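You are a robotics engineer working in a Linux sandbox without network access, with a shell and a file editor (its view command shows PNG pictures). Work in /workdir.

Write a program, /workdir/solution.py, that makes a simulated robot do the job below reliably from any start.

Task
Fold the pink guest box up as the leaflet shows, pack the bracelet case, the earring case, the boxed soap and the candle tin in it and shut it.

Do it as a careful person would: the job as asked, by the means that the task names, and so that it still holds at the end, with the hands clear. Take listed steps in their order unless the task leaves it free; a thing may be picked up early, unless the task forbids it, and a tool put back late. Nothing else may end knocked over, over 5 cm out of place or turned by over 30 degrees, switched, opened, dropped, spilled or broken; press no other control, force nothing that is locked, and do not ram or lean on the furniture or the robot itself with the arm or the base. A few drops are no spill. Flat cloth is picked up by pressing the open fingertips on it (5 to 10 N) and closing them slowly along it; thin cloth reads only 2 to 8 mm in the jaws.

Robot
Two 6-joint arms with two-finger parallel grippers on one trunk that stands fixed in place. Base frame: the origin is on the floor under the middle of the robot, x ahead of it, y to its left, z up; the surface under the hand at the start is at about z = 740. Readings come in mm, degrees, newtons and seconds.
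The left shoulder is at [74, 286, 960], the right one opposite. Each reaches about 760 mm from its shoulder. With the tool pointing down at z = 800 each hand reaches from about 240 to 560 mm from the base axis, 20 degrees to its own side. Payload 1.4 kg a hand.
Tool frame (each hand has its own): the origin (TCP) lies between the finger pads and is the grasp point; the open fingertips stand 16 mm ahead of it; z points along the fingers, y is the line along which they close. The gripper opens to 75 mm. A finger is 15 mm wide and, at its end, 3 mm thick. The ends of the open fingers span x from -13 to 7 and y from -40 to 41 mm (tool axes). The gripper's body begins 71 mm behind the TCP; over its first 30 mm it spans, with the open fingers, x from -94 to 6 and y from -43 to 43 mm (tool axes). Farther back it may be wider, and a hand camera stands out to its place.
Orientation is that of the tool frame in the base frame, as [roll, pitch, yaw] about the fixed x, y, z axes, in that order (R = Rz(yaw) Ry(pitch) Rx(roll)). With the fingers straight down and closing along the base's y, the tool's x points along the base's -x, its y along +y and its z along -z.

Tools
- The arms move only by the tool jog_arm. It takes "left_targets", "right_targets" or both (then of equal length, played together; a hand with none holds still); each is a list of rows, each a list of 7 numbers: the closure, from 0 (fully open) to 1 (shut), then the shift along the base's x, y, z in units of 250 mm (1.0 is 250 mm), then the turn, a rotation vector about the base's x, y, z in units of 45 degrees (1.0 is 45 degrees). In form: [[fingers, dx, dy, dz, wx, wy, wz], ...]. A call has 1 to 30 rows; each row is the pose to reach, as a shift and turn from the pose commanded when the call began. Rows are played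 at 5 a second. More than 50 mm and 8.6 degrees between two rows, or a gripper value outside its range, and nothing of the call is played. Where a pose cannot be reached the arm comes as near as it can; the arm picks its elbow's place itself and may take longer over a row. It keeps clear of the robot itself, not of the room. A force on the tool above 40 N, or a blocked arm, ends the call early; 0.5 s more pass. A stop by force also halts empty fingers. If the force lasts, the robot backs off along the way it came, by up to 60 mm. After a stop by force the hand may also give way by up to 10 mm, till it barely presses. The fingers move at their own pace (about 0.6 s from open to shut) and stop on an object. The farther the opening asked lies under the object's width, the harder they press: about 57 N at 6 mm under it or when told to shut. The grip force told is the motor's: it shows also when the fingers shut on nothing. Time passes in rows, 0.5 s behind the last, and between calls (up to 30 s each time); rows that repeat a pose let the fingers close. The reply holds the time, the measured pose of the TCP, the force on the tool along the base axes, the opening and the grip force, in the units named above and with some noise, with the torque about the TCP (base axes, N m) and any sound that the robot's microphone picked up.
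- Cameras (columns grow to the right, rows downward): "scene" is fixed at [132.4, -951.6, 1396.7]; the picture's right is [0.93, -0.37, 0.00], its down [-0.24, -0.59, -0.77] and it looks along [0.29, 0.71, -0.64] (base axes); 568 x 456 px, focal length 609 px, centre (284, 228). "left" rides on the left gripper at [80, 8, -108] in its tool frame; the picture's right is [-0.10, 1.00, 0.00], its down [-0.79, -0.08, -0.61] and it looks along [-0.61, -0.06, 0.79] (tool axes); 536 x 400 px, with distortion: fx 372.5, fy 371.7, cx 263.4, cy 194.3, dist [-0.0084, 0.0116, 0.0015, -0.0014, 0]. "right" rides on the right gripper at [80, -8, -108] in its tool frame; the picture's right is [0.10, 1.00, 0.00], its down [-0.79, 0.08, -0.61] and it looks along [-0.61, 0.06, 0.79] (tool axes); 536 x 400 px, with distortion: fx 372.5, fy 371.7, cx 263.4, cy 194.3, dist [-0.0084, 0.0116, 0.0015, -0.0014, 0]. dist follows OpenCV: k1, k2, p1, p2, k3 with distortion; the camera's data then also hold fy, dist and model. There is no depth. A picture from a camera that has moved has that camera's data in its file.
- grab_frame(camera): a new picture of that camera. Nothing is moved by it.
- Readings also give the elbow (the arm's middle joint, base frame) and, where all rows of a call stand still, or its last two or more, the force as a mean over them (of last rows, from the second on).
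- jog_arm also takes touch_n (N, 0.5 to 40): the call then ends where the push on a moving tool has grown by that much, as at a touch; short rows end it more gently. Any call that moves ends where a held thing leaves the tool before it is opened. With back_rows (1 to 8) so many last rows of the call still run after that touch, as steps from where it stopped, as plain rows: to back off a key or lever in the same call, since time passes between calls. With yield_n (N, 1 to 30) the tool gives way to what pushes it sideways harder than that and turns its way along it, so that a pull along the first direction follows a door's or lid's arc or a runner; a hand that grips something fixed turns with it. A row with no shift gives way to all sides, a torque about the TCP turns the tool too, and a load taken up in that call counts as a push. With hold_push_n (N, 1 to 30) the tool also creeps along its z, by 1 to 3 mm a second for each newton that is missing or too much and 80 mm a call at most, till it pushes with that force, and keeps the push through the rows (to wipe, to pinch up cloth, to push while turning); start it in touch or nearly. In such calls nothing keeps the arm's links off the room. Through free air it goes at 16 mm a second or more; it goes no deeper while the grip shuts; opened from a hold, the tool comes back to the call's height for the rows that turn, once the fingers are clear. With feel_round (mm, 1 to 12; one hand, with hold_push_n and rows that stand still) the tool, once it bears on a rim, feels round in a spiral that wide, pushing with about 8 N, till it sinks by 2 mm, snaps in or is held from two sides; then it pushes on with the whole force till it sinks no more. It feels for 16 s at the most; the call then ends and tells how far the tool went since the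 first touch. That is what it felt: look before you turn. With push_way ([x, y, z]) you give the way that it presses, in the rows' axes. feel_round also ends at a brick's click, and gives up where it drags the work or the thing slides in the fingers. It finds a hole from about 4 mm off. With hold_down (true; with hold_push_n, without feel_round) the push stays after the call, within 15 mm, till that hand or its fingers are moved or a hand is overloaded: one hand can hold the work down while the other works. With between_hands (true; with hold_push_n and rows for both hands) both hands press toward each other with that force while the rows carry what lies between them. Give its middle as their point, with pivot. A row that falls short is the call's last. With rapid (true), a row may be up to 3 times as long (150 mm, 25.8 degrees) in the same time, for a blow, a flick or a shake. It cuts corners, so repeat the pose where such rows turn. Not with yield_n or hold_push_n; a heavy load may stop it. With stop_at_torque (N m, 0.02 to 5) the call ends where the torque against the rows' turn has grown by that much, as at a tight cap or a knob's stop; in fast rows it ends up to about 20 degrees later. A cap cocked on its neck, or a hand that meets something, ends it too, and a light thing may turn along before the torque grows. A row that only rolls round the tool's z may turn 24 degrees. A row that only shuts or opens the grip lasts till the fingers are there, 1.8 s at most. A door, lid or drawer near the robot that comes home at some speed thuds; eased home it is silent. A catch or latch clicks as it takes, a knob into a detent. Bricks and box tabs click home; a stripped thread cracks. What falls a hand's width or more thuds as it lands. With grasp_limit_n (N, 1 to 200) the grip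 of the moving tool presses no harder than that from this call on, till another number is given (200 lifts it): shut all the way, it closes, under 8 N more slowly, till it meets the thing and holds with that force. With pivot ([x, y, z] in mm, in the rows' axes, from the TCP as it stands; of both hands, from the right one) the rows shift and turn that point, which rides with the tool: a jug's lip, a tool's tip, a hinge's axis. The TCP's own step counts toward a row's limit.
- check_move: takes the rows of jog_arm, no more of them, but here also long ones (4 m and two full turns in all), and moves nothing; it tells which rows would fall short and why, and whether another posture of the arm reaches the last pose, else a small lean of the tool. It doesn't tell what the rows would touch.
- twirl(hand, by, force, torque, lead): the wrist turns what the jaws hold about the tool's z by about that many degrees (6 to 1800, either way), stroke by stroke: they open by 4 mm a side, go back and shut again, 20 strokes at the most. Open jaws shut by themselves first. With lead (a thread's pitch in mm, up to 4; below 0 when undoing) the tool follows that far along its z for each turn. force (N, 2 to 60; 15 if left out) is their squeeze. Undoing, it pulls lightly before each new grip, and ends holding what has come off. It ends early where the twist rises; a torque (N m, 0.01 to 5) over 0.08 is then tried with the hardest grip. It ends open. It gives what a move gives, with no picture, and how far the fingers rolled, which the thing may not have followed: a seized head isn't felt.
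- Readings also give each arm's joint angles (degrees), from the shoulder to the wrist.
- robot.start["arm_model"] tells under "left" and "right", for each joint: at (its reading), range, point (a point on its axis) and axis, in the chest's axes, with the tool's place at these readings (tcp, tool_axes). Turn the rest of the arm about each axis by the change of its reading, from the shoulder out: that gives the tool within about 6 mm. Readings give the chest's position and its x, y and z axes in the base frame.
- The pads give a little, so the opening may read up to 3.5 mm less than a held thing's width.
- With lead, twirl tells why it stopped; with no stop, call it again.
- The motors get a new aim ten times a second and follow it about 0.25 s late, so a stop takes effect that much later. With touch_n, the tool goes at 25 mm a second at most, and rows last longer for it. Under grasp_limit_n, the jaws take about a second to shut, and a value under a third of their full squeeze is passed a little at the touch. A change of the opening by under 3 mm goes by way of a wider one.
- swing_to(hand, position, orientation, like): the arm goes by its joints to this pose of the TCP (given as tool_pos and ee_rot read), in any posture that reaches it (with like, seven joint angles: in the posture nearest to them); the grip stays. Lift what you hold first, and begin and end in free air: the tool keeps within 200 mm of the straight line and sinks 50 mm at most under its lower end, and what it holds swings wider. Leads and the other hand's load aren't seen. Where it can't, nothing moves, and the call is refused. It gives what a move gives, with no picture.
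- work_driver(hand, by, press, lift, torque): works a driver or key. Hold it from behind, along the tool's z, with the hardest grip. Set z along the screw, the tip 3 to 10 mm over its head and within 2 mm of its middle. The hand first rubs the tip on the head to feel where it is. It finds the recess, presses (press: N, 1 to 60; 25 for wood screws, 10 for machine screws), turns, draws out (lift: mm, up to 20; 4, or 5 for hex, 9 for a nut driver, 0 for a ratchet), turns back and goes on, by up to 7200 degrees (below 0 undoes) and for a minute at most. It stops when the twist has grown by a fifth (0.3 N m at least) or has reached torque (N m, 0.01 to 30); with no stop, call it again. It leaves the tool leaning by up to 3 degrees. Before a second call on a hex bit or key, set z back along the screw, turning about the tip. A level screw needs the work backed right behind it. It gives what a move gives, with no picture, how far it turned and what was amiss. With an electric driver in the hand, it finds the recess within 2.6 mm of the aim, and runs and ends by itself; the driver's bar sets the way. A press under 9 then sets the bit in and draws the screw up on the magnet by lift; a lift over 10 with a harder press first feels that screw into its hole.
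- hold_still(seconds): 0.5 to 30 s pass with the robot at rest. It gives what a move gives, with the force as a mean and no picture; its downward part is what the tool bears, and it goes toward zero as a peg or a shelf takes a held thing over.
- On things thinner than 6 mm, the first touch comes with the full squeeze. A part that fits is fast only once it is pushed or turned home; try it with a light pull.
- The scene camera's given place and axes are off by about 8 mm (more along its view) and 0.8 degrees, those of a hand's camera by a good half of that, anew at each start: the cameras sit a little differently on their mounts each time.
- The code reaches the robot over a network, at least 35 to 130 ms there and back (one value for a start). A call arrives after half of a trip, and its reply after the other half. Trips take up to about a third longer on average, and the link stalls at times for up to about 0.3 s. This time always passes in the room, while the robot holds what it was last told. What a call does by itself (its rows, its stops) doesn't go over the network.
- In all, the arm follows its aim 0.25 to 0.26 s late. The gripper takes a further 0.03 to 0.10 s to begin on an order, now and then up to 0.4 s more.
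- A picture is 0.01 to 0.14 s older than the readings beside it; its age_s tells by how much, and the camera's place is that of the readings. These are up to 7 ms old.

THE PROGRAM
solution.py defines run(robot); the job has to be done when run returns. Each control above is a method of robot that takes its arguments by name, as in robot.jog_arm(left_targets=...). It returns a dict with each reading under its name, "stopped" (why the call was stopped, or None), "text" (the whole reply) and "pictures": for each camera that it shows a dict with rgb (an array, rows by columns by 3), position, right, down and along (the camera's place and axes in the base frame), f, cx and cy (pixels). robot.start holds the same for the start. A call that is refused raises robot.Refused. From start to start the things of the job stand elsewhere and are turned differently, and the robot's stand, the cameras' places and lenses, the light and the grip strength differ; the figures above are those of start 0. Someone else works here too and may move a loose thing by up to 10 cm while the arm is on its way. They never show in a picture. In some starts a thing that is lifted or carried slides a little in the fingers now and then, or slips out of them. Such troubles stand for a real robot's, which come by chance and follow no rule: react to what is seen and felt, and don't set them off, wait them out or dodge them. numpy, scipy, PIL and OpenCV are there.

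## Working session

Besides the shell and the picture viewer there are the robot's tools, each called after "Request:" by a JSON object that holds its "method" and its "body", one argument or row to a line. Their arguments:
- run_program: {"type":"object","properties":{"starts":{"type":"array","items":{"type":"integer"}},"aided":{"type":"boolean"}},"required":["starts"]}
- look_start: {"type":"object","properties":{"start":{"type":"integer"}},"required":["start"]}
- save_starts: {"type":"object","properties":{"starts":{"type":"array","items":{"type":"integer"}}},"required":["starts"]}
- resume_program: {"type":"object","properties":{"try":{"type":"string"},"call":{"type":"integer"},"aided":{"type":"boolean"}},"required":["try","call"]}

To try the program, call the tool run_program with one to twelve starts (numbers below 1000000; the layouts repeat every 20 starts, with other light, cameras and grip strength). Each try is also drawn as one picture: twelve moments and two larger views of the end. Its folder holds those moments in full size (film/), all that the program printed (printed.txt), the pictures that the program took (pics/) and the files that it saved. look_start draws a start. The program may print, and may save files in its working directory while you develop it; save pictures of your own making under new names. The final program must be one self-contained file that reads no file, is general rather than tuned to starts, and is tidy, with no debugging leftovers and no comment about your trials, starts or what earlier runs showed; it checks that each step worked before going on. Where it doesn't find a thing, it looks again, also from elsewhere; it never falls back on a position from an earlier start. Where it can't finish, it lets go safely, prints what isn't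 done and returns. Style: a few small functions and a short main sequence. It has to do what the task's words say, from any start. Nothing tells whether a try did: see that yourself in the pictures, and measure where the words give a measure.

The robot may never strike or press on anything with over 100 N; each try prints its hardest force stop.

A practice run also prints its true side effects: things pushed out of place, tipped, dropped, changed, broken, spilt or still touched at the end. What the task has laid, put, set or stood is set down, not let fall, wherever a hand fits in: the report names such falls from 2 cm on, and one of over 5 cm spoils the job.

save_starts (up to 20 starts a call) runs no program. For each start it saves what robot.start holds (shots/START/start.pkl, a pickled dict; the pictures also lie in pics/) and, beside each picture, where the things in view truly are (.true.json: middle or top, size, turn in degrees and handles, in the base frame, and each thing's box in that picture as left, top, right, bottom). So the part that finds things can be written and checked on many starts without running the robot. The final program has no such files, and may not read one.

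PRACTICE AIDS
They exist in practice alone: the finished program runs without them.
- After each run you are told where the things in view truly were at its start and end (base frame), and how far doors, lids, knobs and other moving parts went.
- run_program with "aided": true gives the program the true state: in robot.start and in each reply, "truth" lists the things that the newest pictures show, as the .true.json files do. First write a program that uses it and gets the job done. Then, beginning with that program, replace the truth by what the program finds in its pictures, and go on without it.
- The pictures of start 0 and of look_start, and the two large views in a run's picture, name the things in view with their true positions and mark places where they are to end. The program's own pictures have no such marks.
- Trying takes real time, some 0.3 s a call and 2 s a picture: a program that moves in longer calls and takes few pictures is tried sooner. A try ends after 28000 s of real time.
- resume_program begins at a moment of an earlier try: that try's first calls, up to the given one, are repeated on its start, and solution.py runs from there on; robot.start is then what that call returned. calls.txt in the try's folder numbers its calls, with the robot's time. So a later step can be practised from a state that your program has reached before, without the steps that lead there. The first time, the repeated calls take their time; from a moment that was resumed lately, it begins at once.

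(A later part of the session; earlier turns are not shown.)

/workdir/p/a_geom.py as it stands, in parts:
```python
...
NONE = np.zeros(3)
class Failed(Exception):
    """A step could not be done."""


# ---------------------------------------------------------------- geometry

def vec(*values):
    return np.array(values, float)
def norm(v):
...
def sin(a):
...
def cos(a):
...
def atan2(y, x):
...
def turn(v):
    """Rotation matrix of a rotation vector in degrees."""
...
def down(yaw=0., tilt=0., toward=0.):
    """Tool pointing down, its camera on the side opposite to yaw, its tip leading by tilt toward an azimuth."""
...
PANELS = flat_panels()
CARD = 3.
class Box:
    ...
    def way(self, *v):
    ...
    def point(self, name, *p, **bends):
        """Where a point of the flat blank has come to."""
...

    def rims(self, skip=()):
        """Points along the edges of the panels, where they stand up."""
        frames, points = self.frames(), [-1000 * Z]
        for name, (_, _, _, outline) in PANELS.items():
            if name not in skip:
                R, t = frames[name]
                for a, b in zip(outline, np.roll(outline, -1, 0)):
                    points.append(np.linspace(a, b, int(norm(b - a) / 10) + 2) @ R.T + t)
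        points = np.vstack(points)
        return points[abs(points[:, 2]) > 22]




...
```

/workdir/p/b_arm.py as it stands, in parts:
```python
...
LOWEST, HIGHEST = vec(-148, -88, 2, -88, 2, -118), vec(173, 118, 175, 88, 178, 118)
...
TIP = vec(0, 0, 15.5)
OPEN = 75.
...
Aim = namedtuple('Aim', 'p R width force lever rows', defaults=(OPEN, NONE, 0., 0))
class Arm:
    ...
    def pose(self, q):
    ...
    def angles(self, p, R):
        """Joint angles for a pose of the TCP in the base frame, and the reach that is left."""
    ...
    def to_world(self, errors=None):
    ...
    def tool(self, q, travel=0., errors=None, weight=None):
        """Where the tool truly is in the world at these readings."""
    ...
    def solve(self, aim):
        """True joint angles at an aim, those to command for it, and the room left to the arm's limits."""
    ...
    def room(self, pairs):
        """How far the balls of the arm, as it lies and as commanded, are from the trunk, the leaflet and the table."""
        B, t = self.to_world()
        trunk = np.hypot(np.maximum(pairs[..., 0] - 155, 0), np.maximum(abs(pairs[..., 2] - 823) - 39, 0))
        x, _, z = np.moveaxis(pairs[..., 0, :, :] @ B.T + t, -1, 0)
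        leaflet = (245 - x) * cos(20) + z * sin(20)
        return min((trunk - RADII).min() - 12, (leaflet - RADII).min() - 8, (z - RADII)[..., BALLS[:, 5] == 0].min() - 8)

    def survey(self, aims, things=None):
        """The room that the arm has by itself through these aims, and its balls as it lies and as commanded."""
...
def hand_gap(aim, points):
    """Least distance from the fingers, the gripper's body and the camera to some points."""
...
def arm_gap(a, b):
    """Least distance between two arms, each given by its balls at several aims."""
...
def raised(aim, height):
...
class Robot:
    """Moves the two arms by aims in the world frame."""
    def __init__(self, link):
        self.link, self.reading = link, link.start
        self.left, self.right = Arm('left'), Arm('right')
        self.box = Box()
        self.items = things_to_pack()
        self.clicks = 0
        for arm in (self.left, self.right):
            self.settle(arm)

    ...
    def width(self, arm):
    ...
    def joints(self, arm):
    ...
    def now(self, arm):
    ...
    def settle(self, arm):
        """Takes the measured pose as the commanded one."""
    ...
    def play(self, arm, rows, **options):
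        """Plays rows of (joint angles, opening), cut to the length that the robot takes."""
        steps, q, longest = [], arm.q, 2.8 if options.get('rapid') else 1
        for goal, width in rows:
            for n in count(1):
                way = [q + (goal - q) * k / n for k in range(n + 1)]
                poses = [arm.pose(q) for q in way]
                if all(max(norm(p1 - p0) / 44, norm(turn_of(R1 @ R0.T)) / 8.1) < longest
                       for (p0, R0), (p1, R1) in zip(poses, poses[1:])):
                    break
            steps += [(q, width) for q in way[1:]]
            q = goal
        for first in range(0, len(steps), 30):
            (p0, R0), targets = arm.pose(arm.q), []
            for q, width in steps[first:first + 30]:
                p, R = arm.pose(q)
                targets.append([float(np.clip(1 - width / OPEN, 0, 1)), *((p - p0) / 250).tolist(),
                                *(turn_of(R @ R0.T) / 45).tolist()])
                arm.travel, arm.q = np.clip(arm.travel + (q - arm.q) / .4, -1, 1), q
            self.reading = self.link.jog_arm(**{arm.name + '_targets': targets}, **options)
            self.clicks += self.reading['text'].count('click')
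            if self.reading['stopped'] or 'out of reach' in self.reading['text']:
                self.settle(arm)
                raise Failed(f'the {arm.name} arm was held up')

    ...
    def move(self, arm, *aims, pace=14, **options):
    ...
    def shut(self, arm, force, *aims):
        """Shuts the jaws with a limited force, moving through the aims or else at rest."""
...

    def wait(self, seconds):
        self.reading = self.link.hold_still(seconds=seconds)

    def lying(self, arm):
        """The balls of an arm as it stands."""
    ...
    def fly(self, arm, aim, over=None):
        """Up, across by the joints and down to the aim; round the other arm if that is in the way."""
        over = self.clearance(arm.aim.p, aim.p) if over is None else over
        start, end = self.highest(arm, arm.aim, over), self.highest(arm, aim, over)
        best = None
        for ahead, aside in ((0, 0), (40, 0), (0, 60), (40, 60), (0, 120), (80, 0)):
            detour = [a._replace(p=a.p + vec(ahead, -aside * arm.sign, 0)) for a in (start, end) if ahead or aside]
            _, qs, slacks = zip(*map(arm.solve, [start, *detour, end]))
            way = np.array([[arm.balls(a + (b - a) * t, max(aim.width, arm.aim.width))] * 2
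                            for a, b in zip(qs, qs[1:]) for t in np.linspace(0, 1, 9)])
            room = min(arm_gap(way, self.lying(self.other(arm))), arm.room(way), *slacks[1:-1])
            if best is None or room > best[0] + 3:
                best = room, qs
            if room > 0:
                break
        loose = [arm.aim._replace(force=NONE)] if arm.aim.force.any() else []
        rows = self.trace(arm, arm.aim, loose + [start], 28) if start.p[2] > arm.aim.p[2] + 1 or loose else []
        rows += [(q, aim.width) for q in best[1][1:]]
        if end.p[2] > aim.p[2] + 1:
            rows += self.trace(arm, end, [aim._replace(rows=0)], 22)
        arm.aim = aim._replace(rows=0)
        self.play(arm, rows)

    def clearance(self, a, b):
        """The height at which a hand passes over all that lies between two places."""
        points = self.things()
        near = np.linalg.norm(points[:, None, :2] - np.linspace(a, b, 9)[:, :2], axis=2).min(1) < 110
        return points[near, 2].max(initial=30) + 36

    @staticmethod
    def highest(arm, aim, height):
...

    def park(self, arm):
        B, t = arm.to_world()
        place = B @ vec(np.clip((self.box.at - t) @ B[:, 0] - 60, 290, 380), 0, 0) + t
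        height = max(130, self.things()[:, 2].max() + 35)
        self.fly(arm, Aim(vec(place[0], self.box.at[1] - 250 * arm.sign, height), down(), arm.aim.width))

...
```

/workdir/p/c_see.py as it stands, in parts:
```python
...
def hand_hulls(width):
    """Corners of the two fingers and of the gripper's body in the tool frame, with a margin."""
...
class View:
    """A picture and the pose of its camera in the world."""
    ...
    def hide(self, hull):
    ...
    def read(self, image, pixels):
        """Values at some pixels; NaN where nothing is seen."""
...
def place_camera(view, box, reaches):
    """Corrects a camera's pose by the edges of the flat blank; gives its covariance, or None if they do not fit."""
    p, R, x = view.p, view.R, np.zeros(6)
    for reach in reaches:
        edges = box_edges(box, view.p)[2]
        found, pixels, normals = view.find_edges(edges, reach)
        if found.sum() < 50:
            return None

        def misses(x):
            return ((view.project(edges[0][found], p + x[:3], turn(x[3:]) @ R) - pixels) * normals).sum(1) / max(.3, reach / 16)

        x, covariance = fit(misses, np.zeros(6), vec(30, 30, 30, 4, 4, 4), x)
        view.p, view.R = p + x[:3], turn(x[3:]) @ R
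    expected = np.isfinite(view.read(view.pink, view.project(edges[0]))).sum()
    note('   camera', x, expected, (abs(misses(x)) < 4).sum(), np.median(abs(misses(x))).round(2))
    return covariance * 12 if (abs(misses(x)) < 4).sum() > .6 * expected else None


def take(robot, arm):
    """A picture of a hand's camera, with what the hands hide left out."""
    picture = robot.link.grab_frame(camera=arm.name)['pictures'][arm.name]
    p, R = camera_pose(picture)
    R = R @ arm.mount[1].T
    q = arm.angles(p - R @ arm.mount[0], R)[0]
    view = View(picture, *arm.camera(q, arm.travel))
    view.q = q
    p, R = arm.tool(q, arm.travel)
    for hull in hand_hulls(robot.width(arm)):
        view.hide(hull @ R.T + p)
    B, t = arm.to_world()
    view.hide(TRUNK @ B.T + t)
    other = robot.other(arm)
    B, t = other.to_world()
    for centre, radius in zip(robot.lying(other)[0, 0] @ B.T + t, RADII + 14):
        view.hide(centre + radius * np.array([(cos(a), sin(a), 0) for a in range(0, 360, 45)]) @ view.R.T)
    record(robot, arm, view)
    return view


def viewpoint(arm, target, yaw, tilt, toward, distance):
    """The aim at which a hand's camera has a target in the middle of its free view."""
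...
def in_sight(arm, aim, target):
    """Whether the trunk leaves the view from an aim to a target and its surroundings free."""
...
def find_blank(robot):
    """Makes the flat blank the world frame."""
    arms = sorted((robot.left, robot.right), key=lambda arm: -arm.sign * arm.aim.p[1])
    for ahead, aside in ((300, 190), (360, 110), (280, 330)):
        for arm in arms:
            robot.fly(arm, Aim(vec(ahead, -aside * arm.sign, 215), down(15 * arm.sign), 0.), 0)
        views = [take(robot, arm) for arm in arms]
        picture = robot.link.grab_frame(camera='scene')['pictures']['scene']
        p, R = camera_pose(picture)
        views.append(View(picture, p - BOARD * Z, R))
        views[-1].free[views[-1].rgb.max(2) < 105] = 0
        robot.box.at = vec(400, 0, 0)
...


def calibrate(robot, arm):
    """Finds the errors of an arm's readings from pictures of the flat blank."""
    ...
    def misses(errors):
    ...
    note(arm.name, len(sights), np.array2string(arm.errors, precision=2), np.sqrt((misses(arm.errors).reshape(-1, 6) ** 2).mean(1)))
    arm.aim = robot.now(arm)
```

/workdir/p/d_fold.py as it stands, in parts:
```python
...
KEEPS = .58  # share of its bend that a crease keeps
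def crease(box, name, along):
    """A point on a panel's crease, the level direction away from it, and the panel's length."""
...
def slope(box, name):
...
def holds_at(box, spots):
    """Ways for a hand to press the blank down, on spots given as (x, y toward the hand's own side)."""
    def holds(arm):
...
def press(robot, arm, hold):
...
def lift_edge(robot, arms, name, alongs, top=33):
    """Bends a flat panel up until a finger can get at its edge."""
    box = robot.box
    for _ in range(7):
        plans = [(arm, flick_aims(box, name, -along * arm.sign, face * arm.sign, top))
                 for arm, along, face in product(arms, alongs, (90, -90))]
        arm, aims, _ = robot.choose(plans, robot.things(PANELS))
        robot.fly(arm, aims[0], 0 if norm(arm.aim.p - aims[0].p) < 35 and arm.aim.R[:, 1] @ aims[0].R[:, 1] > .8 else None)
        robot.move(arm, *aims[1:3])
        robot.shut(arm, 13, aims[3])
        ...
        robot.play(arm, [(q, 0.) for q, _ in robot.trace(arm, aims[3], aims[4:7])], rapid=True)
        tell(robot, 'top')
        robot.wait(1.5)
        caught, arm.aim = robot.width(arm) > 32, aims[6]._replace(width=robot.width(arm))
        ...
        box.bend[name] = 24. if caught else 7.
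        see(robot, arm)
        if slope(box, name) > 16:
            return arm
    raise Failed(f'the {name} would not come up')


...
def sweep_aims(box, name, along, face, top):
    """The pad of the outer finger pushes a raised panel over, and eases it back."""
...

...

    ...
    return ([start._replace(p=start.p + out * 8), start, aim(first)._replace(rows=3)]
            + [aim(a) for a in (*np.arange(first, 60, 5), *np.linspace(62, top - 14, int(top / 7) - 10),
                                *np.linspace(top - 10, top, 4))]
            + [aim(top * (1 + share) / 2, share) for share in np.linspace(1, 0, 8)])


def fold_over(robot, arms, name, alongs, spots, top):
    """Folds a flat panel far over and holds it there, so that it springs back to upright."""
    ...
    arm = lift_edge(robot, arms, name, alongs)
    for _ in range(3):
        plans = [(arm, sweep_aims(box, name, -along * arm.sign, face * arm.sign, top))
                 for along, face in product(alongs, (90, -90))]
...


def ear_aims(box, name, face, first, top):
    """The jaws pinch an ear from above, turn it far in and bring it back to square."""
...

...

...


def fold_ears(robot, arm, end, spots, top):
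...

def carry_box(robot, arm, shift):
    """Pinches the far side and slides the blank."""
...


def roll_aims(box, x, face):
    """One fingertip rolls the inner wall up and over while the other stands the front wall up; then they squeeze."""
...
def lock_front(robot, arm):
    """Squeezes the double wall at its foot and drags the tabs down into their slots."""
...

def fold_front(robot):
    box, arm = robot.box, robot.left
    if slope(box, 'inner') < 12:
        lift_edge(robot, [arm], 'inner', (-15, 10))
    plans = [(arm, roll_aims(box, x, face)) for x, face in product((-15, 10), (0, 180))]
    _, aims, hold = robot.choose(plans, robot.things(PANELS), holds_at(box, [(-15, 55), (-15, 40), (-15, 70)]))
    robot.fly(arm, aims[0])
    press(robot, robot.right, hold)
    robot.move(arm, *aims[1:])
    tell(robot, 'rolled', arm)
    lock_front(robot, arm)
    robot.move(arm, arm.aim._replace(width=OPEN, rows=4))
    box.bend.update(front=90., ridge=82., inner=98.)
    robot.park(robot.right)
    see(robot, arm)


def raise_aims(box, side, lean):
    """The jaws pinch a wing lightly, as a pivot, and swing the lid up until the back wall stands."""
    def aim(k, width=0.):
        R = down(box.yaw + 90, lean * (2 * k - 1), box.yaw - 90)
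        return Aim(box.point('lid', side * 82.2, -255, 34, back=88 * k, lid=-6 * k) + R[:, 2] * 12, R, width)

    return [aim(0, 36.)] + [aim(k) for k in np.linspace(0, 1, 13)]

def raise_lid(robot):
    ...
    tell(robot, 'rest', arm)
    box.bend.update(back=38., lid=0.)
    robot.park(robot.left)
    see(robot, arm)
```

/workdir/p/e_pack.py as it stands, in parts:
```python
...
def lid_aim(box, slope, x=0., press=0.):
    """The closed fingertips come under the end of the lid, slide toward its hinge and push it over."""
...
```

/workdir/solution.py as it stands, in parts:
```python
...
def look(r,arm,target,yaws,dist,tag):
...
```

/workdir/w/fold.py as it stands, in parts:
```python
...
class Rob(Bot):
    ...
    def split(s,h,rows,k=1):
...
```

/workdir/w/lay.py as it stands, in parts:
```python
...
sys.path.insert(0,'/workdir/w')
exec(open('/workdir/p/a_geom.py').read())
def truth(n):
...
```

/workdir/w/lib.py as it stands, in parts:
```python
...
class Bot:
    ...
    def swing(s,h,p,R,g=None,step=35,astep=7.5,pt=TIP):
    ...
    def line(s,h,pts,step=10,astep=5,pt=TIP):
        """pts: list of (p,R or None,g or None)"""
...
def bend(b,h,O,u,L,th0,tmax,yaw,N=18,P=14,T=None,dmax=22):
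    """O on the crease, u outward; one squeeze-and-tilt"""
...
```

```bash
cd /workdir; cp -r p /tmp/p_old; python3 - <<'E'
s=open('/workdir/p/a_geom.py').read()
s=s.replace('''    """A step could not be done."""
''','''    """A step could not be done."""


class HeldUp(Failed):
    """A move ended early."""
''')
a=s.index("    def rims(self, skip=()):"); 
s=s[:a]+'''    def rims(self, names=PANELS):
        """Points along the edges of some panels."""
        frames, points = self.frames(), []
        for name in names:
            (R, t), outline = frames[name], PANELS[name][3]
            for a, b in zip(outline, np.roll(outline, -1, 0)):
                points.append(np.linspace(a, b, int(norm(b - a) / 10) + 2) @ R.T + t)
        return np.vstack(points)


class Item:
    """One of the things to pack: its middle, and its axes along its length, width and height."""

    def __init__(self, name, size, place):
        self.name, self.size, self.place = name, vec(*size), place
        self.at, self.R = None, np.eye(3)
        self.round = 'tin' in name

    def outline(self, step=8):
        """Points round the item at half its height, in its own axes."""
        if self.round:
            return np.array([(cos(a), sin(a), 0) for a in np.arange(0, 360, 2.25 * step)]) * self.size / 2
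        corners = np.array([(1, 1, 0), (-1, 1, 0), (-1, -1, 0), (1, -1, 0)]) * self.size / 2
        return np.vstack([np.linspace(a, b, int(norm(b - a) / step) + 1, endpoint=False)
                          for a, b in zip(corners, np.roll(corners, -1, 0))])

    def rim(self):
        """Points on its top."""
        if self.at is None:
            return np.zeros((0, 3))
        return np.vstack([self.outline() * k + Z * self.size[2] / 2 for k in (1, .5)]) @ self.R.T + self.at


def things_to_pack():
    """The items with their sizes and their places on the floor of the box."""
    return [Item('bracelet case', (115, 40, 22), (0, 2)), Item('earring case', (46, 46, 26), (-36, -49)),
            Item('boxed soap', (65, 42, 22), (0, 49)), Item('candle tin', (54, 54, 26), (32, -52))]


def distance(a, b):
    """Least distance between two sets of points, seen from above."""
    return np.linalg.norm(a[:, None, :2] - b[:, :2], axis=2).min(initial=999)


def heading(R):
    return atan2(R[1, 0], R[0, 0])


'''
open('/workdir/p/a_geom.py','w').write(s)

s=open('/workdir/p/b_arm.py').read()
s=s.replace("""        x, _, z = np.moveaxis(pairs[..., 0, :, :] @ B.T + t, -1, 0)
        leaflet = (245 - x) * cos(20) + z * sin(20)
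""","""        x, y, z = np.moveaxis(pairs[..., 0, :, :] @ B.T + t, -1, 0)
        leaflet = np.maximum((235 - x) * cos(20) + z * sin(20), y - 170)
""")
s=s.replace("raise Failed(f'the {arm.name} arm was held up')","raise HeldUp(f'the {arm.name} arm was held up')")
s=s.replace("""    def wait(self, seconds):""","""    def swing(self, arm, aim):
        \"\"\"Goes to an aim in free air by an absolute command, so that the commanded pose is known exactly.\"\"\"
        q = arm.solve(aim)[1]
        p, R = arm.pose(q)
        try:
            self.reading = self.link.swing_to(hand=arm.name, position=p.tolist(), like=np.insert(q, 2, 0).tolist(),
                                              orientation=Rotation.from_matrix(R).as_euler('xyz', degrees=True).tolist())
        except self.link.Refused:
            raise HeldUp(f'the {arm.name} arm could not swing') from None
        arm.q, arm.aim = q, aim._replace(width=self.width(arm), rows=0)

    def home_in(self, arm):
        \"\"\"Shifts the command until the hand stands at its aim; gives the shift.\"\"\"
        aim, shift = arm.aim, NONE
        for _ in range(3):
            miss = (aim.p - self.now(arm).p) * (1, 1, 0)
            if norm(miss) < 1.2:
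                break
            shift = shift + miss
            self.move(arm, aim._replace(p=aim.p + shift, rows=2))
        note('   home', shift, aim.p - self.now(arm).p)
        return shift

    def wait(self, seconds):""")
a=s.index("        arm.aim = aim._replace(rows=0)\n        self.play(arm, rows)\n"); b=s.index("    def clearance")
s=s[:a]+'''        arm.aim = aim._replace(rows=0)
        try:
            self.play(arm, rows)
        except HeldUp:
            if self.reading['stopped']:
                raise
            self.swing(arm, end)
            self.move(arm, aim._replace(rows=0))

'''+s[b:]
a=s.index("    def park(self, arm):")
s=s[:a]+'''    def in_base(self, arm):
        """Where the box is for an arm."""
        B, t = arm.to_world()
        return (self.box.at - t) @ B

    def rest(self, arm, aside=250):
        """The aim at which a hand waits beside the box."""
        (B, t), (x, y, _) = arm.to_world(), self.in_base(arm)
        place = B @ vec(np.clip(x - 60, 290, 380), y - aside * arm.sign, 0) + t
        return Aim(vec(*place[:2], max(130, self.things()[:, 2].max() + 35)), B @ down(), arm.aim.width)

    def park(self, arm):
        self.fly(arm, self.rest(arm))

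    def things(self, box=True, but=None):
        """Points that a hand has to keep off."""
        rims = self.box.rims()
        return np.vstack([-999 * Z, rims[(rims[:, 2] > 22) & box]] + [item.rim() for item in self.items if item is not but])

    def choose(self, plans, things=None, holds=None, least=-8, enough=18):
        """Of plans, given as (arm, aims), the one that leaves most room; with holds, also the other hand's aim.

        Without holds, the other hand steps aside if it has to."""
        best, others, near = (-np.inf, None, None, None), {}, self.things()
        for rank, (arm, aims) in enumerate(plans):
            if best[0] > enough - .01 * rank:
                break
            other = self.other(arm)
            room, balls = arm.survey(aims[::max(1, len(aims) // 6)] + aims[-1:], things)
            if arm not in others and room > -50:
                ways = holds(other) if holds else [self.rest(other, d) for d in (250, 330, 420) if not other.aim.force.any()]
                others[arm] = [(99., self.lying(other), None)] * (not holds) + [(*other.survey([a], near), a) for a in ways]
            for place, (own, other_balls, hold) in enumerate(others.get(arm, ())):
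                cost = .01 * (rank + place) + 3 * (place > 0 and not holds)
                if min(room, own, enough) - cost > max(best[0], -50):
                    score = min(room, own, arm_gap(balls, other_balls), enough) - cost
                    if score > best[0]:
                        best = score, arm, aims, hold
        room, arm, aims, hold = best
        if room < min(enough, 12) - 3.5: note('room', arm and arm.name, round(room, 2))
        if room < least:
            raise Failed('the hands have no room')
        if hold and not holds:
            self.fly(self.other(arm), hold)
        return arm, aims, hold


'''
open('/workdir/p/b_arm.py','w').write(s)

s=open('/workdir/p/c_see.py').read()
s=s.replace("""    for hull in hand_hulls(robot.width(arm)):
        view.hide(hull @ R.T + p)
""","""    for hulls in zip(hand_hulls(robot.width(arm)), hand_hulls(robot.width(arm) if robot.held else arm.aim.width)):
        view.hide(np.vstack(hulls) @ R.T + p)
""")
s=s.replace("""15 * arm.sign), 0.), 0)
""","""15 * arm.sign), 0.), 0)
            note('   offset', robot.joints(arm) - arm.q)
            robot.swing(arm, arm.aim)
            note('   offset', robot.joints(arm) - arm.q)
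""")
s=s.replace("""    note('   camera', x, expected, (abs(misses(x)) < 4).sum(), np.median(abs(misses(x))).round(2))
""","""    if (abs(misses(x)) < 4).sum() < .66 * expected: note('   camera', x, expected, (abs(misses(x)) < 4).sum(), np.median(abs(misses(x))).round(2))
""")
s=s.replace("    arm.aim = robot.now(arm)\n","    arm.aim = robot.now(arm)\n")
s+='''def look(robot, arm, target, yaw, distance=310):
    """Takes a picture of a target from about this yaw and distance."""
    leans = [(0, 0)] + list(product((15, 30), (0, 90 * arm.sign, 180))) + [(45, 0)]
    aims = [viewpoint(arm, target, yaw + more, *lean, distance - less)
            for less, more, lean in product((0, 40, 80), (0, -25, 25, -50, 50), leans)]
    aims.sort(key=lambda aim: not in_sight(arm, aim, target))
    _, (aim,), _ = robot.choose([(arm, [aim]) for aim in aims], robot.things(), enough=12)
    robot.fly(arm, aim)
    return take(robot, arm)


def see(robot, arm, *names):
    """Looks where the box is and how the named creases are bent."""
    box, views = robot.box, []
    y = np.mean([PANELS[name][3][:, 1].mean() for name in names] or [0])
    y = -100 * arm.sign if abs(y) < 50 else .85 * y
    yaw = heading(arm.aim.R @ down())
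    for x, yaw in ((-15, yaw), (15, yaw - 55 * np.sign(yaw - 25 * arm.sign))):
        TAG[0] = f'see {len(views)} ' + ','.join(names)
        views.append(look(robot, arm, box.place(x, y, 15), yaw))
    fit_box(robot, views, names)


'''
open('/workdir/p/c_see.py','w').write(s)

open('/workdir/p/c_see2.py','w').write('''# ---------------------------------------------------------------- seeing the items

def find_items(robot, items):
    """Looks over both ends of the board for some items."""
    views = []
    for arm, x, y, yaw in [(robot.left, x, 330, 0) for x in (-110, 20, 150)] + [(robot.left, 40, 330, -55)] + [(robot.right, x, -450, 0) for x in (-20, 110)]:
        if any(item.round == (arm is robot.right) for item in items):
            TAG[0] = 'survey'
            views.append(look(robot, arm, vec(x, y, 10), yaw, 340))
    spot_items(robot, views, items)


''')

open('/workdir/p/d_pack.py','w').write('''# ---------------------------------------------------------------- moving the items

def grip_aim(item, at, R, spin, lean, clearance):
    """The jaws across an item that lies so, the hand leaning about their closing line."""
    across = item.size[0 if spin % 180 == 90 else 1]
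    return Aim(at - 4.5 * R[:, 2], R @ down(spin, lean, spin), min(OPEN, across + clearance))


def carry_plans(robot, item, goals, leans):
    """Ways to pick an item up and set it down at one of the goals, given as (middle, yaw)."""
    spins = range(0, 360, 30 if item.round else 180 if item.size[0] > OPEN else 90)
    arms = [arm for arm in (robot.left, robot.right) if arm.sign * (item.at - robot.box.at)[1] < 130]
    things, plans = robot.things(but=item), []
    for lean, arm, spin in product(leans, arms, spins):
        pick = grip_aim(item, item.at, item.R, spin, lean, 24)
        if arm.survey([pick], things)[0] > -8:
            plans += [(arm, [pick, grip_aim(item, at, turn(Z * yaw), again, lean, 7)]) for (at, yaw), again in product(goals, spins)
                      if item.size[0] == item.size[1] or (again - spin) % 180 == 0]
    return plans


def pick_up(robot, arm, item, pick):
    """Looks again from just above the item and grasps it; False if it was not there."""
    grip = item.R.T @ (pick.p - item.at), item.R.T @ pick.R
    robot.fly(arm, pick._replace(p=pick.p + 50 * Z - 14 * pick.R[:, 2], width=OPEN))
    before, TAG[0] = item.at, 'pick ' + item.name
    if not fit_item(robot, item, [take(robot, arm)]) or norm(item.at - before) > 25:
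        return False
    pick = pick._replace(p=item.at + item.R @ grip[0], R=item.R @ grip[1])
    robot.move(arm, pick._replace(p=pick.p + 26 * Z))
    pick = pick._replace(p=pick.p + robot.home_in(arm))
    robot.move(arm, pick._replace(rows=4), pick._replace(rows=1))
    tell(robot, 'at', arm)
    if robot.now(arm).p[2] < pick.p[2] + 7:
        robot.shut(arm, 30)
        tell(robot, 'shut', arm)
        robot.held = min(abs(robot.width(arm) + 1.5 - item.size[:2])) < 5
    if not robot.held:
        robot.move(arm, pick._replace(rows=3), pick._replace(p=pick.p + 50 * Z))
    return robot.held


def put_down(robot, arm, item, put, goal):
    """Carries the item, sees how it sits in the jaws and sets it down with its middle at the goal."""
    hand, held = robot.now(arm), put._replace(width=0.)
    seat, axes, item.at = hand.R.T @ (item.at - hand.p), hand.R.T @ item.R, None
    robot.fly(arm, raised(held, max(held.p[2] + 25, robot.clearance(held.p, held.p) - 10)))
    hand, TAG[0] = robot.now(arm), 'held ' + item.name
    item.at, item.R = hand.p + hand.R @ seat, hand.R @ axes
    fit_item(robot, item, [take(robot, arm)])
    slid = hand.R.T @ (item.at - hand.p)
    note('   seat', seat, slid)
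    held = held._replace(p=goal - held.R @ slid)
    robot.move(arm, held._replace(p=held.p + 30 * Z))
    held = held._replace(p=held.p + robot.home_in(arm))
    robot.move(arm, held._replace(p=held.p + 8 * Z), held._replace(force=-4 * Z, rows=4))
    tell(robot, 'down', arm)
    hand, put = robot.now(arm), held._replace(width=put.width)
    item.at, item.R, robot.held = hand.p + hand.R @ slid, hand.R @ axes, False
    robot.move(arm, put._replace(rows=3), put._replace(rows=1), raised(put, 70))
    robot.move(arm, raised(put, 70)._replace(width=OPEN, rows=2))
    TAG[0] = 'put ' + item.name
    fit_item(robot, item, [take(robot, arm)])


def shift_item(robot, item, goals, leans, least=-8):
    """Picks an item up and sets it down at one of the goals."""
    for _ in range(4):
        arm, (pick, put), _ = robot.choose(carry_plans(robot, item, goals, leans), robot.things(but=item), least=least, enough=9)
        if pick_up(robot, arm, item, pick):
            return put_down(robot, arm, item, put, put.p + 4.5 * Z)
        find_items(robot, [item])
    raise Failed(f'the {item.name} could not be grasped')


def free_places(robot, item, zone):
    """Level places for an item, clear of a zone and of the other items, the best first."""
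    side, others, places = np.sign(item.at[1]), robot.things(False, item), []
    for x, y, yaw in product(range(-120, 121, 20), range(240, 500, 20), (0, 90)[:1 + (item.size[0] > item.size[1])]):
        at = vec(x, y if side > 0 else -60 - y, 0)
        outline = item.outline(16) @ turn(Z * yaw).T + at
        on_board = (abs(outline[:, :2] - (0, -22)) < (150, 435)).all(1)
        if on_board.all() or abs(outline[:, 1] + 22).min() > 448:
            room = min(distance(outline, zone) - 10, 2 * (distance(outline, others) - 25), 70)
            if room > 0:
                level = -CARD if on_board.all() else -12
                places.append((.1 * norm(at - item.at) - room - 2 * level, at + Z * (level + item.size[2] / 2), yaw))
    return [place[1:] for place in sorted(places, key=lambda place: place[0])[:12]]


def set_aside(robot, item, zone):
    shift_item(robot, item, free_places(robot, item, zone), (0, 15, -15, 30, -30, 38, 44))


def clear(robot, zone):
    """Moves the items out of a zone, given as points."""
    for item in robot.items:
        if distance(item.rim(), zone) < 9:
            note('in the way', item.name)
            set_aside(robot, item, np.vstack([zone, robot.box.rims()]))


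def pack(robot, item):
    box = robot.box
    for _ in range(4):
        goals = [(box.place(*item.place, item.size[2] / 2), box.yaw)]
        try:
            shift_item(robot, item, goals, (0, 12, 24, -12, -24), 2)
        except HeldUp:
            raise
        except Failed:
            set_aside(robot, item, box.rims())
            continue
        if norm((item.at - goals[0][0])[:2]) < 7 and item.at[2] < item.size[2] / 2 + 4:
            return
    raise Failed(f'the {item.name} is not in its place')


''')

s=open('/workdir/p/d_fold.py').read()
s=s.replace("robot.things(PANELS)","robot.things(False)")
s=s.replace("""    box = robot.box
    for _ in range(7):
""","""    box = robot.box
    for _ in range(8):
        if slope(box, name) > 16:
            return
        at, out, length = crease(box, name, 0)
        clear(robot, np.array([at + out * (length + d) + np.cross(out, Z) * a for d in (5, 20, 32) for a in range(-35, 36, 10)]))
""")
s=s.replace("""        see(robot, arm)
        if slope(box, name) > 16:
            return arm
""","""        see(robot, arm, name)
""")
s=s.replace("        tell(robot, 'top')\n        robot.wait(1.5)","        robot.wait(1.5)")
s=s.replace("""            + [aim(a) for a in (*np.arange(first, 60, 5), *np.linspace(62, top - 14, int(top / 7) - 10),
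                                *np.linspace(top - 10, top, 4))]
""","""            + [aim(a) for a in (*np.arange(5, 60, 5), *np.linspace(62, top - 14, int(top / 7) - 10),
                                *np.linspace(top - 10, top, 4)) if a > first]
""")
a=s.index("def fold_over"); b=s.index("def ear_aims")
s=s[:a]+'''def fold_over(robot, name, alongs, spots, top):
    """Folds a flat panel far over and holds it there, so that it springs back to upright."""
    box, arms = robot.box, (robot.right, robot.left)
    lift_edge(robot, arms, name, alongs)
    for _ in range(4):
        if box.bend[name] > top * KEEPS - 6:
            return
        plans = [(arm, sweep_aims(box, name, -along * arm.sign, face * arm.sign, top))
                 for arm, along, face in product(arms, alongs, (90, -90))]
        arm, aims, hold = robot.choose(plans, robot.things(False), holds_at(box, spots))
        robot.fly(arm, aims[0])
        press(robot, robot.other(arm), hold)
        robot.move(arm, *aims[1:-7])
        tell(robot, 'top', arm)
        robot.wait(4)
        robot.move(arm, *aims[-7:])
        box.bend[name] = top * KEEPS
        robot.park(robot.other(arm))
        see(robot, arm, name)
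    raise Failed(f'the {name} would not stay up')


'''+s[b:]
s=s.replace("""        for _ in range(3):
            plans = [(arm, ear_aims""","""        for _ in range(4):
            if box.bend[name] > top * KEEPS - 10:
                break
            plans = [(arm, ear_aims""")
s=s.replace("""            see(robot, arm)
            if box.bend[name] > top * KEEPS - 11:
                break
""","""            see(robot, arm, name)
""")
a=s.index("def carry_box"); b=s.index("def roll_aims")
s=s[:a]+'''def bring(robot, areas, least=-90, most=100):
    """Slides the box by a standing side into one of some areas (x and y ranges for the arms).

    It ends between least and most mm ahead of the middle of the board."""
    box, (B, t) = robot.box, robot.right.to_world()
    for _ in range(3):
        here, board = robot.in_base(robot.right)[:2], -t @ B[:, 0]
        ranges = [(vec(max(x0, board + least), y0), vec(min(x1, board + most), y1)) for x0, x1, y0, y1 in areas]
        if any(((low - 4 < here) & (here < high + 4)).all() for low, high in ranges):
            return
        goals = [np.clip(vec(board, here[1]), low + 2, np.maximum(low, high - 2)) for low, high in ranges if low[0] < high[0] + 8]
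        shift = B[:, :2] @ (min(goals, key=lambda goal: norm((goal - (board, here[1])) * (1, 1.5))) - here) * (1, 1, 0)
        note('bring', here, shift)
        clear(robot, np.vstack([box.rims() + shift * k for k in np.linspace(.2, 1, 8)]))
        plans = [(arm, [Aim(box.place(x, y, 28) + d, down(box.yaw + face), 36.) for d in (NONE, shift)])
                 for arm, y, (name, x), face in product((robot.right, robot.left), (-55, -20, 20),
                                                        (('far side', 88), ('near side', -88)), (90, -90)) if box.bend[name] > 60]
        arm, (start, end), _ = robot.choose(plans)
        robot.fly(arm, start)
        robot.shut(arm, 20)
        robot.move(arm, end._replace(width=0.), end._replace(width=0., rows=1), end._replace(rows=2), pace=8)
        box.at = box.at + shift
        see(robot, arm)
    raise Failed('the box could not be slid into reach')


'''+s[b:]
a=s.index("def fold_front"); b=s.index("def raise_aims")
s=s[:a]+'''def fold_front(robot):
    box, arm = robot.box, robot.left
    lift_edge(robot, (arm, robot.right), 'inner', (-8, 8), 42)
    plans = [(arm, roll_aims(box, x, face)) for x, face in product((-15, 10), (0, 180))]
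    _, aims, hold = robot.choose(plans, robot.things(False), holds_at(box, [(-15, 55), (-15, 40), (-15, 70)]))
    robot.park(robot.right)
    robot.fly(arm, aims[0])
    press(robot, robot.right, hold)
    robot.move(arm, *aims[1:])
    tell(robot, 'rolled', arm)
    locked = lock_front(robot, arm)
    robot.move(arm, arm.aim._replace(width=OPEN, rows=4))
    box.bend.update(front=90., ridge=82., inner=98.)
    ridge = Aim(box.place(0, 86, 54), down(box.yaw - 90), 0.)
    robot.park(robot.right)
    press(robot, arm, ridge._replace(force=-25 * Z))
    robot.move(arm, ridge._replace(rows=4))
    box.bend.update(ridge=90., inner=90.)
    see(robot, arm, 'front', 'ridge', 'inner')
    if not locked:
        raise Failed('the front wall did not lock')


'''+s[b:]
s=s.replace("""    robot.park(robot.left)
    see(robot, arm)
""","""    robot.park(robot.left)
    see(robot, arm, 'back', 'lid')
""")
s=s.replace("box.bend.update(back=38., lid=0.)","box.bend.update(back=32., lid=0.)")
import os
os.remove('/workdir/p/d_fold.py'); os.remove('/workdir/p/e_pack.py')
s+='''def lid_aim(box, slope, press=0.):
    """The closed fingertips come under the end of the lid, slide toward its hinge and push it over."""
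    lid = np.interp(slope, [50, 70, 88, 102, 124, 180], [0, 8, 14, 20, 34, 90])
    reach = np.interp(slope, [62, 86, 135, 157], [150, 55, 55, 90])
    R = down(box.yaw, np.interp(slope, [86, 120], [48, 40]), box.yaw + 90)
    under = box.point('lid', 0, -318, -7, back=slope - lid, lid=lid) + R[:, 2] * 25
    on_face = box.point('lid', 0, -145 - reach, -5, back=slope - lid, lid=lid)
    share = np.clip((slope - 50) / 12, 0, 1)
    force = np.interp(slope, [45, 90, 135, 157], [0, 1.5, 3, 2]) + press
    return Aim(under + (on_face - under) * share, R, 0., box.way(0, sin(slope), cos(slope)) * force)


def shut_lid(robot):
    """The right hand pushes the lid over; the left one holds the box and then guides the flap in."""
    box, left, right = robot.box, robot.left, robot.right
    first = box.bend['back'] + box.bend['lid']

    def guide(y, z, force=NONE, lean=22):
        return Aim(box.place(0, y, z), down(box.yaw, lean, box.yaw - 90), 0., force)

    start = lid_aim(box, first - 6)._replace(force=NONE)
    robot.park(left)
    robot.fly(right, start._replace(p=start.p - box.way(0, 45, -15)))
    press(robot, left, guide(88, 54, -14 * Z, 32))
    robot.move(right, start, *[lid_aim(box, a) for a in np.arange(first, 90, 6)])
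    tell(robot, 'up', right)
    robot.move(right, *[lid_aim(box, a) for a in np.arange(92, 153, 6) if a > first], pace=7)
    tell(robot, 'over', right); snap(robot, 'left')
    robot.move(left, guide(88, 54, lean=32), guide(88, 66, lean=30), guide(77, 65, box.way(0, -3, 0)), pace=6)
    tell(robot, 'guide', left); snap(robot, 'left')
    robot.move(right, lid_aim(box, 160, 2), lid_aim(box, 166, 6), lid_aim(box, 170, 11), pace=4)
    tell(robot, 'tuck', right); snap(robot, 'left')
    robot.move(left, guide(104, 70))
    robot.move(right, lid_aim(box, 180, 12), pace=5)
    tell(robot, 'lid', right)
    robot.move(left, guide(104, 95), guide(68, 95), guide(68, 56), guide(68, 56, -14 * Z))
    tell(robot, 'shut', left)
    robot.wait(4)
    robot.move(right, lid_aim(box, 178, -2), raised(lid_aim(box, 180), 120))
    robot.move(left, guide(68, 56), guide(68, 120))
    box.bend.update(back=90., lid=90.)
    robot.park(right)
    see(robot, left, 'back', 'lid')


'''
open('/workdir/p/e_fold.py','w').write(s)

open('/workdir/p/f_main.py','w').write('''# ---------------------------------------------------------------- the job

# Areas (x from, to, y from, to) for the middle of the box, within which the arms reach it well.
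FRONT = [(338, 352, -130, 60), (338, 382, -90, 60), (338, 405, -45, 60), (338, 420, -10, 60)]
NEAR = [(378, *area[1:]) for area in FRONT[1:]]


def fold_sides(robot):
    near_first = robot.in_base(robot.right)[0] > 385
    for k, name in enumerate(('near side', 'far side') if near_first else ('far side', 'near side')):
        if k:
            bring(robot, FRONT if near_first else NEAR)
        fold_over(robot, name, (66, 75, 50), [(0, 82), (35, 82), (0, 110), (55, 95)], 155)


def fold_all_ears(robot):
    bring(robot, FRONT)
    fold_ears(robot, robot.right, 'back', [(0, 82), (0, 110)], 158)
    lift_edge(robot, (robot.left, robot.right), 'inner', (-8, 8), 42)
    bring(robot, FRONT)
    fold_ears(robot, robot.left, 'front', [(-15, 55), (-15, 120)], 140)


def fold_wings(robot):
    spots = [(0, -50), (0, -25), (0, 0)]
    wings = [('far wing', 336, -90, 58), ('near wing', 378, -75, 100)]
    for name, nearest, least, most in wings[::1 if robot.box.at[0] < 58 else -1]:
        bring(robot, [(nearest, 440, -140, 60)], least, most)
        fold_over(robot, name, (0, 20, -20), spots, 160)
    fold_over(robot, 'flap', (0, 20, -20), spots, 115)


def job(robot):
    find_items(robot, robot.items)
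    for step in (fold_sides, fold_all_ears, fold_front, fold_wings, raise_lid):
        step(robot)
        keep(robot, step.__name__)
    for item in robot.items:
        pack(robot, item)
    keep(robot, 'packed')
    see(robot, robot.left)
    shut_lid(robot)
    for arm in (robot.left, robot.right):
        robot.park(arm)
''')
s=open('/workdir/p/b_arm.py').read()
s=s.replace("        self.clicks = 0\n","        self.clicks, self.held = 0, False\n")
open('/workdir/p/b_arm.py','w').write(s)
E
cat > w/dev.py <<'E'
"""development harness: the parts in p/, with truth in place of sight"""
import os,sys,pickle,glob,traceback
sys.path.insert(0,'/workdir/w')
for f in sorted(glob.glob('/workdir/p/*.py')): exec(compile(open(f).read(),f,'exec'))
np.set_printoptions(precision=1,suppress=True,linewidth=200)
LOG=open('log.txt','a') if 'runs' in os.getcwd() else sys.stdout
def note(*a): print(*a,file=LOG,flush=True)
NAMES={'right side':'near side','left side':'far side','right front ear':'near front ear','left front ear':'far front ear','right back ear':'near back ear','left back ear':'far back ear','front wall':'front','wall top':'ridge','inner wall':'inner','back wall':'back','lid':'lid','right lid wing':'near wing','left lid wing':'far wing','lid flap':'flap'}
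AB={'near side':'Sn','far side':'Sf','near front ear':'Efn','far front ear':'Eff','near back ear':'Ebn','far back ear':'Ebf','front':'F','ridge':'T','inner':'I','back':'B','lid':'L','near wing':'Wn','far wing':'Wf','flap':'P'}
MEM={}; CALLS=[0]; TAG=['']; DRY='/tmp' in os.getcwd()
class Spy:
    def __init__(s,r): s.r=r; s.start=r.start; s.Refused=r.Refused; s.fresh=set(); s.keep(r.start)
    def keep(s,o):
        if o.get('truth'): MEM.update({t['name']:t for t in o['truth']}); s.fresh={t['name'] for t in o['truth']}
        extra=[l for l in o.get('text','').split('\n') if l and not l.startswith(('t:','left_','right_','chest','left joints','right joints'))]
        if extra and o is not s.start and not o.get('pictures'): note('   !',CALLS[0],extra)
        return o
    def __getattr__(s,k):
        def f(**kw):
            CALLS[0]+=1; return s.keep(getattr(s.r,k)(**kw))
        return f
def box_truth(M,base,fresh=None):
    B,c=base; t=M['pink guest box']; at=B.T@(vec(*t['centre'])-c); yaw=(t['yaw']-atan2(B[1,0],B[0,0]))%360-180
    return at,yaw,t['tilt'],{v:M['pink guest box '+k]['now'] for k,v in NAMES.items() if 'pink guest box '+k in (M if fresh is None else fresh)}
def item_truth(M,base,name):
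    B,c=base; t=M[name]; return B.T@(vec(*t['centre'])-c),turn(Z*(t['yaw']-atan2(B[1,0],B[0,0]))),t['tilt']
def true_box(robot): return box_truth(MEM,robot.true_base,robot.link.fresh)
SHOWN={}
def tell(robot,tag='',arm=None):
    if DRY or 'pink guest box' not in MEM: return
    at,yaw,tilt,b=true_box(robot); s=''
    if arm: n=robot.now(arm); s=f"| {arm.name[0]} {n.p} off {n.p-arm.aim.p} w {n.width:.0f}"
    new={k:v for k,v in b.items() if abs(v-SHOWN.get(k,0))>1.5}; SHOWN.update(new)
    note(CALLS[0],tag,at[:2].round(0),f'{yaw:.0f}',tilt or '',' '.join(f'{AB[k]}={v:.0f}' for k,v in new.items()),s)
def true_item(robot,it):
    if it.name not in MEM: return False
    if DRY and it.at is not None: return True
    at,R,tilt=item_truth(MEM,robot.true_base,it.name)
    if it.at is not None and it.name not in robot.link.fresh: note('   unseen',it.name); return True
    if it.at is not None:
        step=1 if it.round else 90 if it.size[0]==it.size[1] else 180; d=(heading(R)-heading(it.R)+step/2)%step-step/2; R=turn(Z*(heading(it.R)+d))
    if it.at is None or norm(at-it.at)>2.5: note('   ',it.name,(at-robot.box.at)@turn(Z*robot.box.yaw),round(heading(R)),tilt,'' if it.at is None else at-it.at)
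    it.at,it.R=at,R; return True
def fit_item(robot,it,views): return true_item(robot,it)
def spot_items(robot,views,items):
    for it in items: true_item(robot,it)
def fit_box(robot,views,names):
    if DRY: return
    at,yaw,tilt,b=true_box(robot); robot.box.at=at*[1,1,0]; robot.box.yaw=yaw; robot.box.bend.update(b); tell(robot,'see '+','.join(names))
def snap(robot,cam='scene'):
    if not DRY: robot.link.grab_frame(camera=cam)
def keep(robot,tag='end'):
    note('KEPT',tag,CALLS[0],robot.reading['t'])
    if not DRY: pickle.dump((CALLS[0],dict(MEM),robot.box.__dict__,[i.__dict__ for i in robot.items],getattr(robot,'true_base',None),[{**a.__dict__,'aim':tuple(a.aim)} for a in (robot.left,robot.right)]),open(f'state_{tag}.pkl','wb'))
def restore(link,run,tag):
    link=Spy(link)
    if 'left_tool_pos' not in link.start: link.start=link.hold_still(seconds=.5)
    robot=Robot(link)
    n,m,b,items,robot.true_base,arms=pickle.load(open(glob.glob(f'/workdir/runs/{run}*/state_{tag}.pkl')[0],'rb')); CALLS[0]=n; robot.box.__dict__.update(b)
    for k,v in m.items(): MEM.setdefault(k,v)
    for a,d in zip((robot.left,robot.right),arms): a.__dict__.update(d); a.aim=Aim(*a.aim)
    for a,d in zip(robot.items,items): a.at,a.R=d['at'],d['R']
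    return robot
def record(robot,arm,view):
    if DRY: return
    e=dict(call=CALLS[0],arm=arm.name,tag=TAG[0],p=view.p,R=view.R,q=view.q,travel=arm.travel,free=np.packbits(view.free>0),pic={k:v for k,v in view.picture.items() if k!='rgb'},png=cv2.imencode('.png',view.picture['rgb'])[1],
      truth={k:MEM[k] for k in MEM},fresh=set(robot.link.fresh),true_base=getattr(robot,'true_base',None),box=(robot.box.at.copy(),robot.box.yaw,dict(robot.box.bend)),items=[(i.at,i.R) for i in robot.items],hand=tuple(robot.now(arm)))
    pickle.dump(e,open('views.pkl','ab'))
def load(run):
    out=[]; f=open(glob.glob(f'/workdir/runs/{run}/views.pkl')[0],'rb')
    while True:
        try: out.append(pickle.load(f))
        except EOFError: return out
def view_of(e):
    v=View({**e['pic'],'rgb':cv2.imdecode(e['png'],1)},e['p'],e['R']); v.free=np.unpackbits(e['free'])[:v.free.size].reshape(v.free.shape).astype(np.float32); return v
def set_true_base(r):
    c=vec(*MEM['pink guest box']['centre']); c[2]=752; a=[]
    for n,y in [('lid',-144.7),('lid flap',-318),('front wall',91.6),('inner wall',151.3),('wall top',144.6)]:
        if 'pink guest box '+n in MEM: a.append((y,MEM['pink guest box '+n]['pivot'][0]-c[0]))
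    a=np.array(a); yaw=np.degrees(-(a[:,0]@a[:,1])/(a[:,0]@a[:,0])); r.true_base=turn(Z*yaw),c; note('TRUE base',c,round(yaw,1))
def begin(link):
    r=Robot(Spy(link)); TAG[0]='find'; find_blank(r)
    if MEM: set_true_base(r)
    TAG[0]='cal'
    for arm in (r.left,r.right): r.park(arm)
    for arm in (r.left,r.right): calibrate(r,arm); r.park(arm)
    keep(r,'calibrated'); return r
E
cat > w/dry.py <<'E'
"""kinematic dry run: python3 w/dry.py START..."""
import sys,os,time; os.makedirs('/tmp/dry',exist_ok=True); os.chdir('/tmp/dry'); sys.path.insert(0,'/workdir/w')
from dev import *
import dev,lay,kin
class Fake:
    class Refused(Exception): pass
    def __init__(s,n):
        s.start=pickle.load(open(f'/workdir/shots/{n}/start.pkl','rb')); s.start['truth']=list(lay.truth(n).values())
        s.r={**s.start,'text':'','stopped':None,'t':0}; s.cmd={h:kin.pose(s.r,h) for h in kin.SIGN}; s.bot=None
    def set(s,h,p,R,q):
        s.cmd[h]=(p,R); s.r=dict(s.r); s.r[h+'_tool_pos']=list(p); s.r[h+'_ee_rot']=list(Rotation.from_matrix(R).as_euler('xyz',degrees=True)); s.r[h+'_joint angles']=list(np.insert(q,2,0))
    def swing_to(s,hand,position,orientation,like): s.set(hand,vec(*position),Rotation.from_euler('xyz',orientation,degrees=True).as_matrix(),np.delete(like,2)); return s.r
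    def jog_arm(s,left_targets=None,right_targets=None,rapid=False,**kw):
        for h,rows in (('left',left_targets),('right',right_targets)):
            if not rows: continue
            p0,R0=s.cmd[h]; arm=getattr(s.bot,h); other=s.bot.other(arm); worst=np.full(4,999.); things=s.bot.things(); fn=[f.name for f in traceback.extract_stack() if '/p/' in f.filename]
            for i,w in enumerate(rows):
                p=p0+np.array(w[1:4])*250; R=turn(np.array(w[4:])*45)@R0; q,e=arm.angles(p,R); e=min(e,(q-LOWEST).min(),(HIGHEST-q).min())
                b=np.array([[arm.balls(q,75*(1-w[0]))]*2]); tp,tR=arm.tool(q)
                hg=hand_gap(Aim(tp+tR@TIP,tR,75*(1-w[0])),things) if 'fly' in fn and 2<i<len(rows)-3 else 99
                worst=np.minimum(worst,[e,arm.room(b),arm_gap(b,s.bot.lying(other)),hg]) if 'fly' in fn else np.minimum(worst,[e,99,arm_gap(b,s.bot.lying(other)),99])
            if worst[0]<-1 or worst[1:3].min()<-3 or worst[3]<-1: print('TIGHT',fn[1:-1],h,worst.round(0))
            s.set(h,p,R,q); s.r[h+'_width']=max(75*(1-w[0]),s.item if w[0]==1 and ('pick_up' in fn or 'put_down' in fn) else 0); s.r['t']+=len(rows)/5+.6; s.r['text']='click click' if 'lock_front' in fn else ''
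        return s.r
    def hold_still(s,seconds): s.r['t']+=seconds; return {**s.r,'left_width':45,'right_width':45}
def take(robot,arm): robot.link.r.r['t']+=2
dev.take=take
pu=dev.pick_up
def pick_up(robot,arm,item,pick):
    robot.link.r.item=item.size[1]; print('  pick',item.name,arm.name,item.at,round(heading(pick.R@down())),round(np.degrees(np.arccos(-pick.R[2,2]))),pick.width); return pu(robot,arm,item,pick)
dev.pick_up=pick_up
dev.note=lambda *a: a[0][:3] in('   ','KEP') or print(' ',*a,[f.name for f in traceback.extract_stack() if '/p/' in f.filename][1:-1] if a[0]=='room' else '')
for n in map(int,sys.argv[1:]):
    MEM.clear(); f=Fake(n); r=Robot(Spy(f)); f.bot=r; t=MEM['pink guest box']; c=vec(*t['centre'][:2],752); r.true_base=turn(Z*(t['yaw']%360-180)),c; print('START',n,c[:2]); t0=time.time()
    for a in (r.left,r.right): a.base=r.true_base; a.errors=np.zeros(24); r.settle(a); r.swing(a,r.rest(a))
    try: job(r); print('  ok',round(f.r['t']),round(time.time()-t0))
    except Failed as e: print('  FAILED',e,[f.name for f in traceback.extract_tb(e.__traceback__)])
E
python3 w/dry.py 17
```

```text
START 17 [348. -28.]
  bring [348. -28.] [32.  0.  0.] 
  pick bracelet case left [130. 368.   8.] 69 0 64.0
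  pick earring case left [-70. 465.   1.] 86 24 70.0
TIGHT ['pack', 'shift_item', 'put_down', 'move'] left [ 47.  99. -14.  99.]
TIGHT ['pack', 'shift_item', 'put_down', 'home_in', 'move'] left [57. 99. -5. 99.]
TIGHT ['pack', 'shift_item', 'put_down', 'move'] left [ 52.  99. -14.  99.]
TIGHT ['pack', 'shift_item', 'put_down', 'move'] left [ 52.  99. -14.  99.]
  room left -2.79 ['pack', 'shift_item']
  room right -6.37 ['pack', 'set_aside', 'shift_item']
TIGHT ['pack', 'set_aside', 'shift_item', 'choose', 'fly'] left [ 15. 116.  -7.  63.]
  pick earring case right [-12.26 -37.24  -1.46] 90 3 70.0
  pick earring case right [-120.03 -377.99    7.25] 0 12 70.0
  pick boxed soap left [-138.  208.    8.] -30 12 75.0
  pick candle tin right [  18. -529.    1.] 57 0 75.0
TIGHT ['shut_lid', 'fly'] right [  1.  93. 124.  -3.]
  ok 714 23
```

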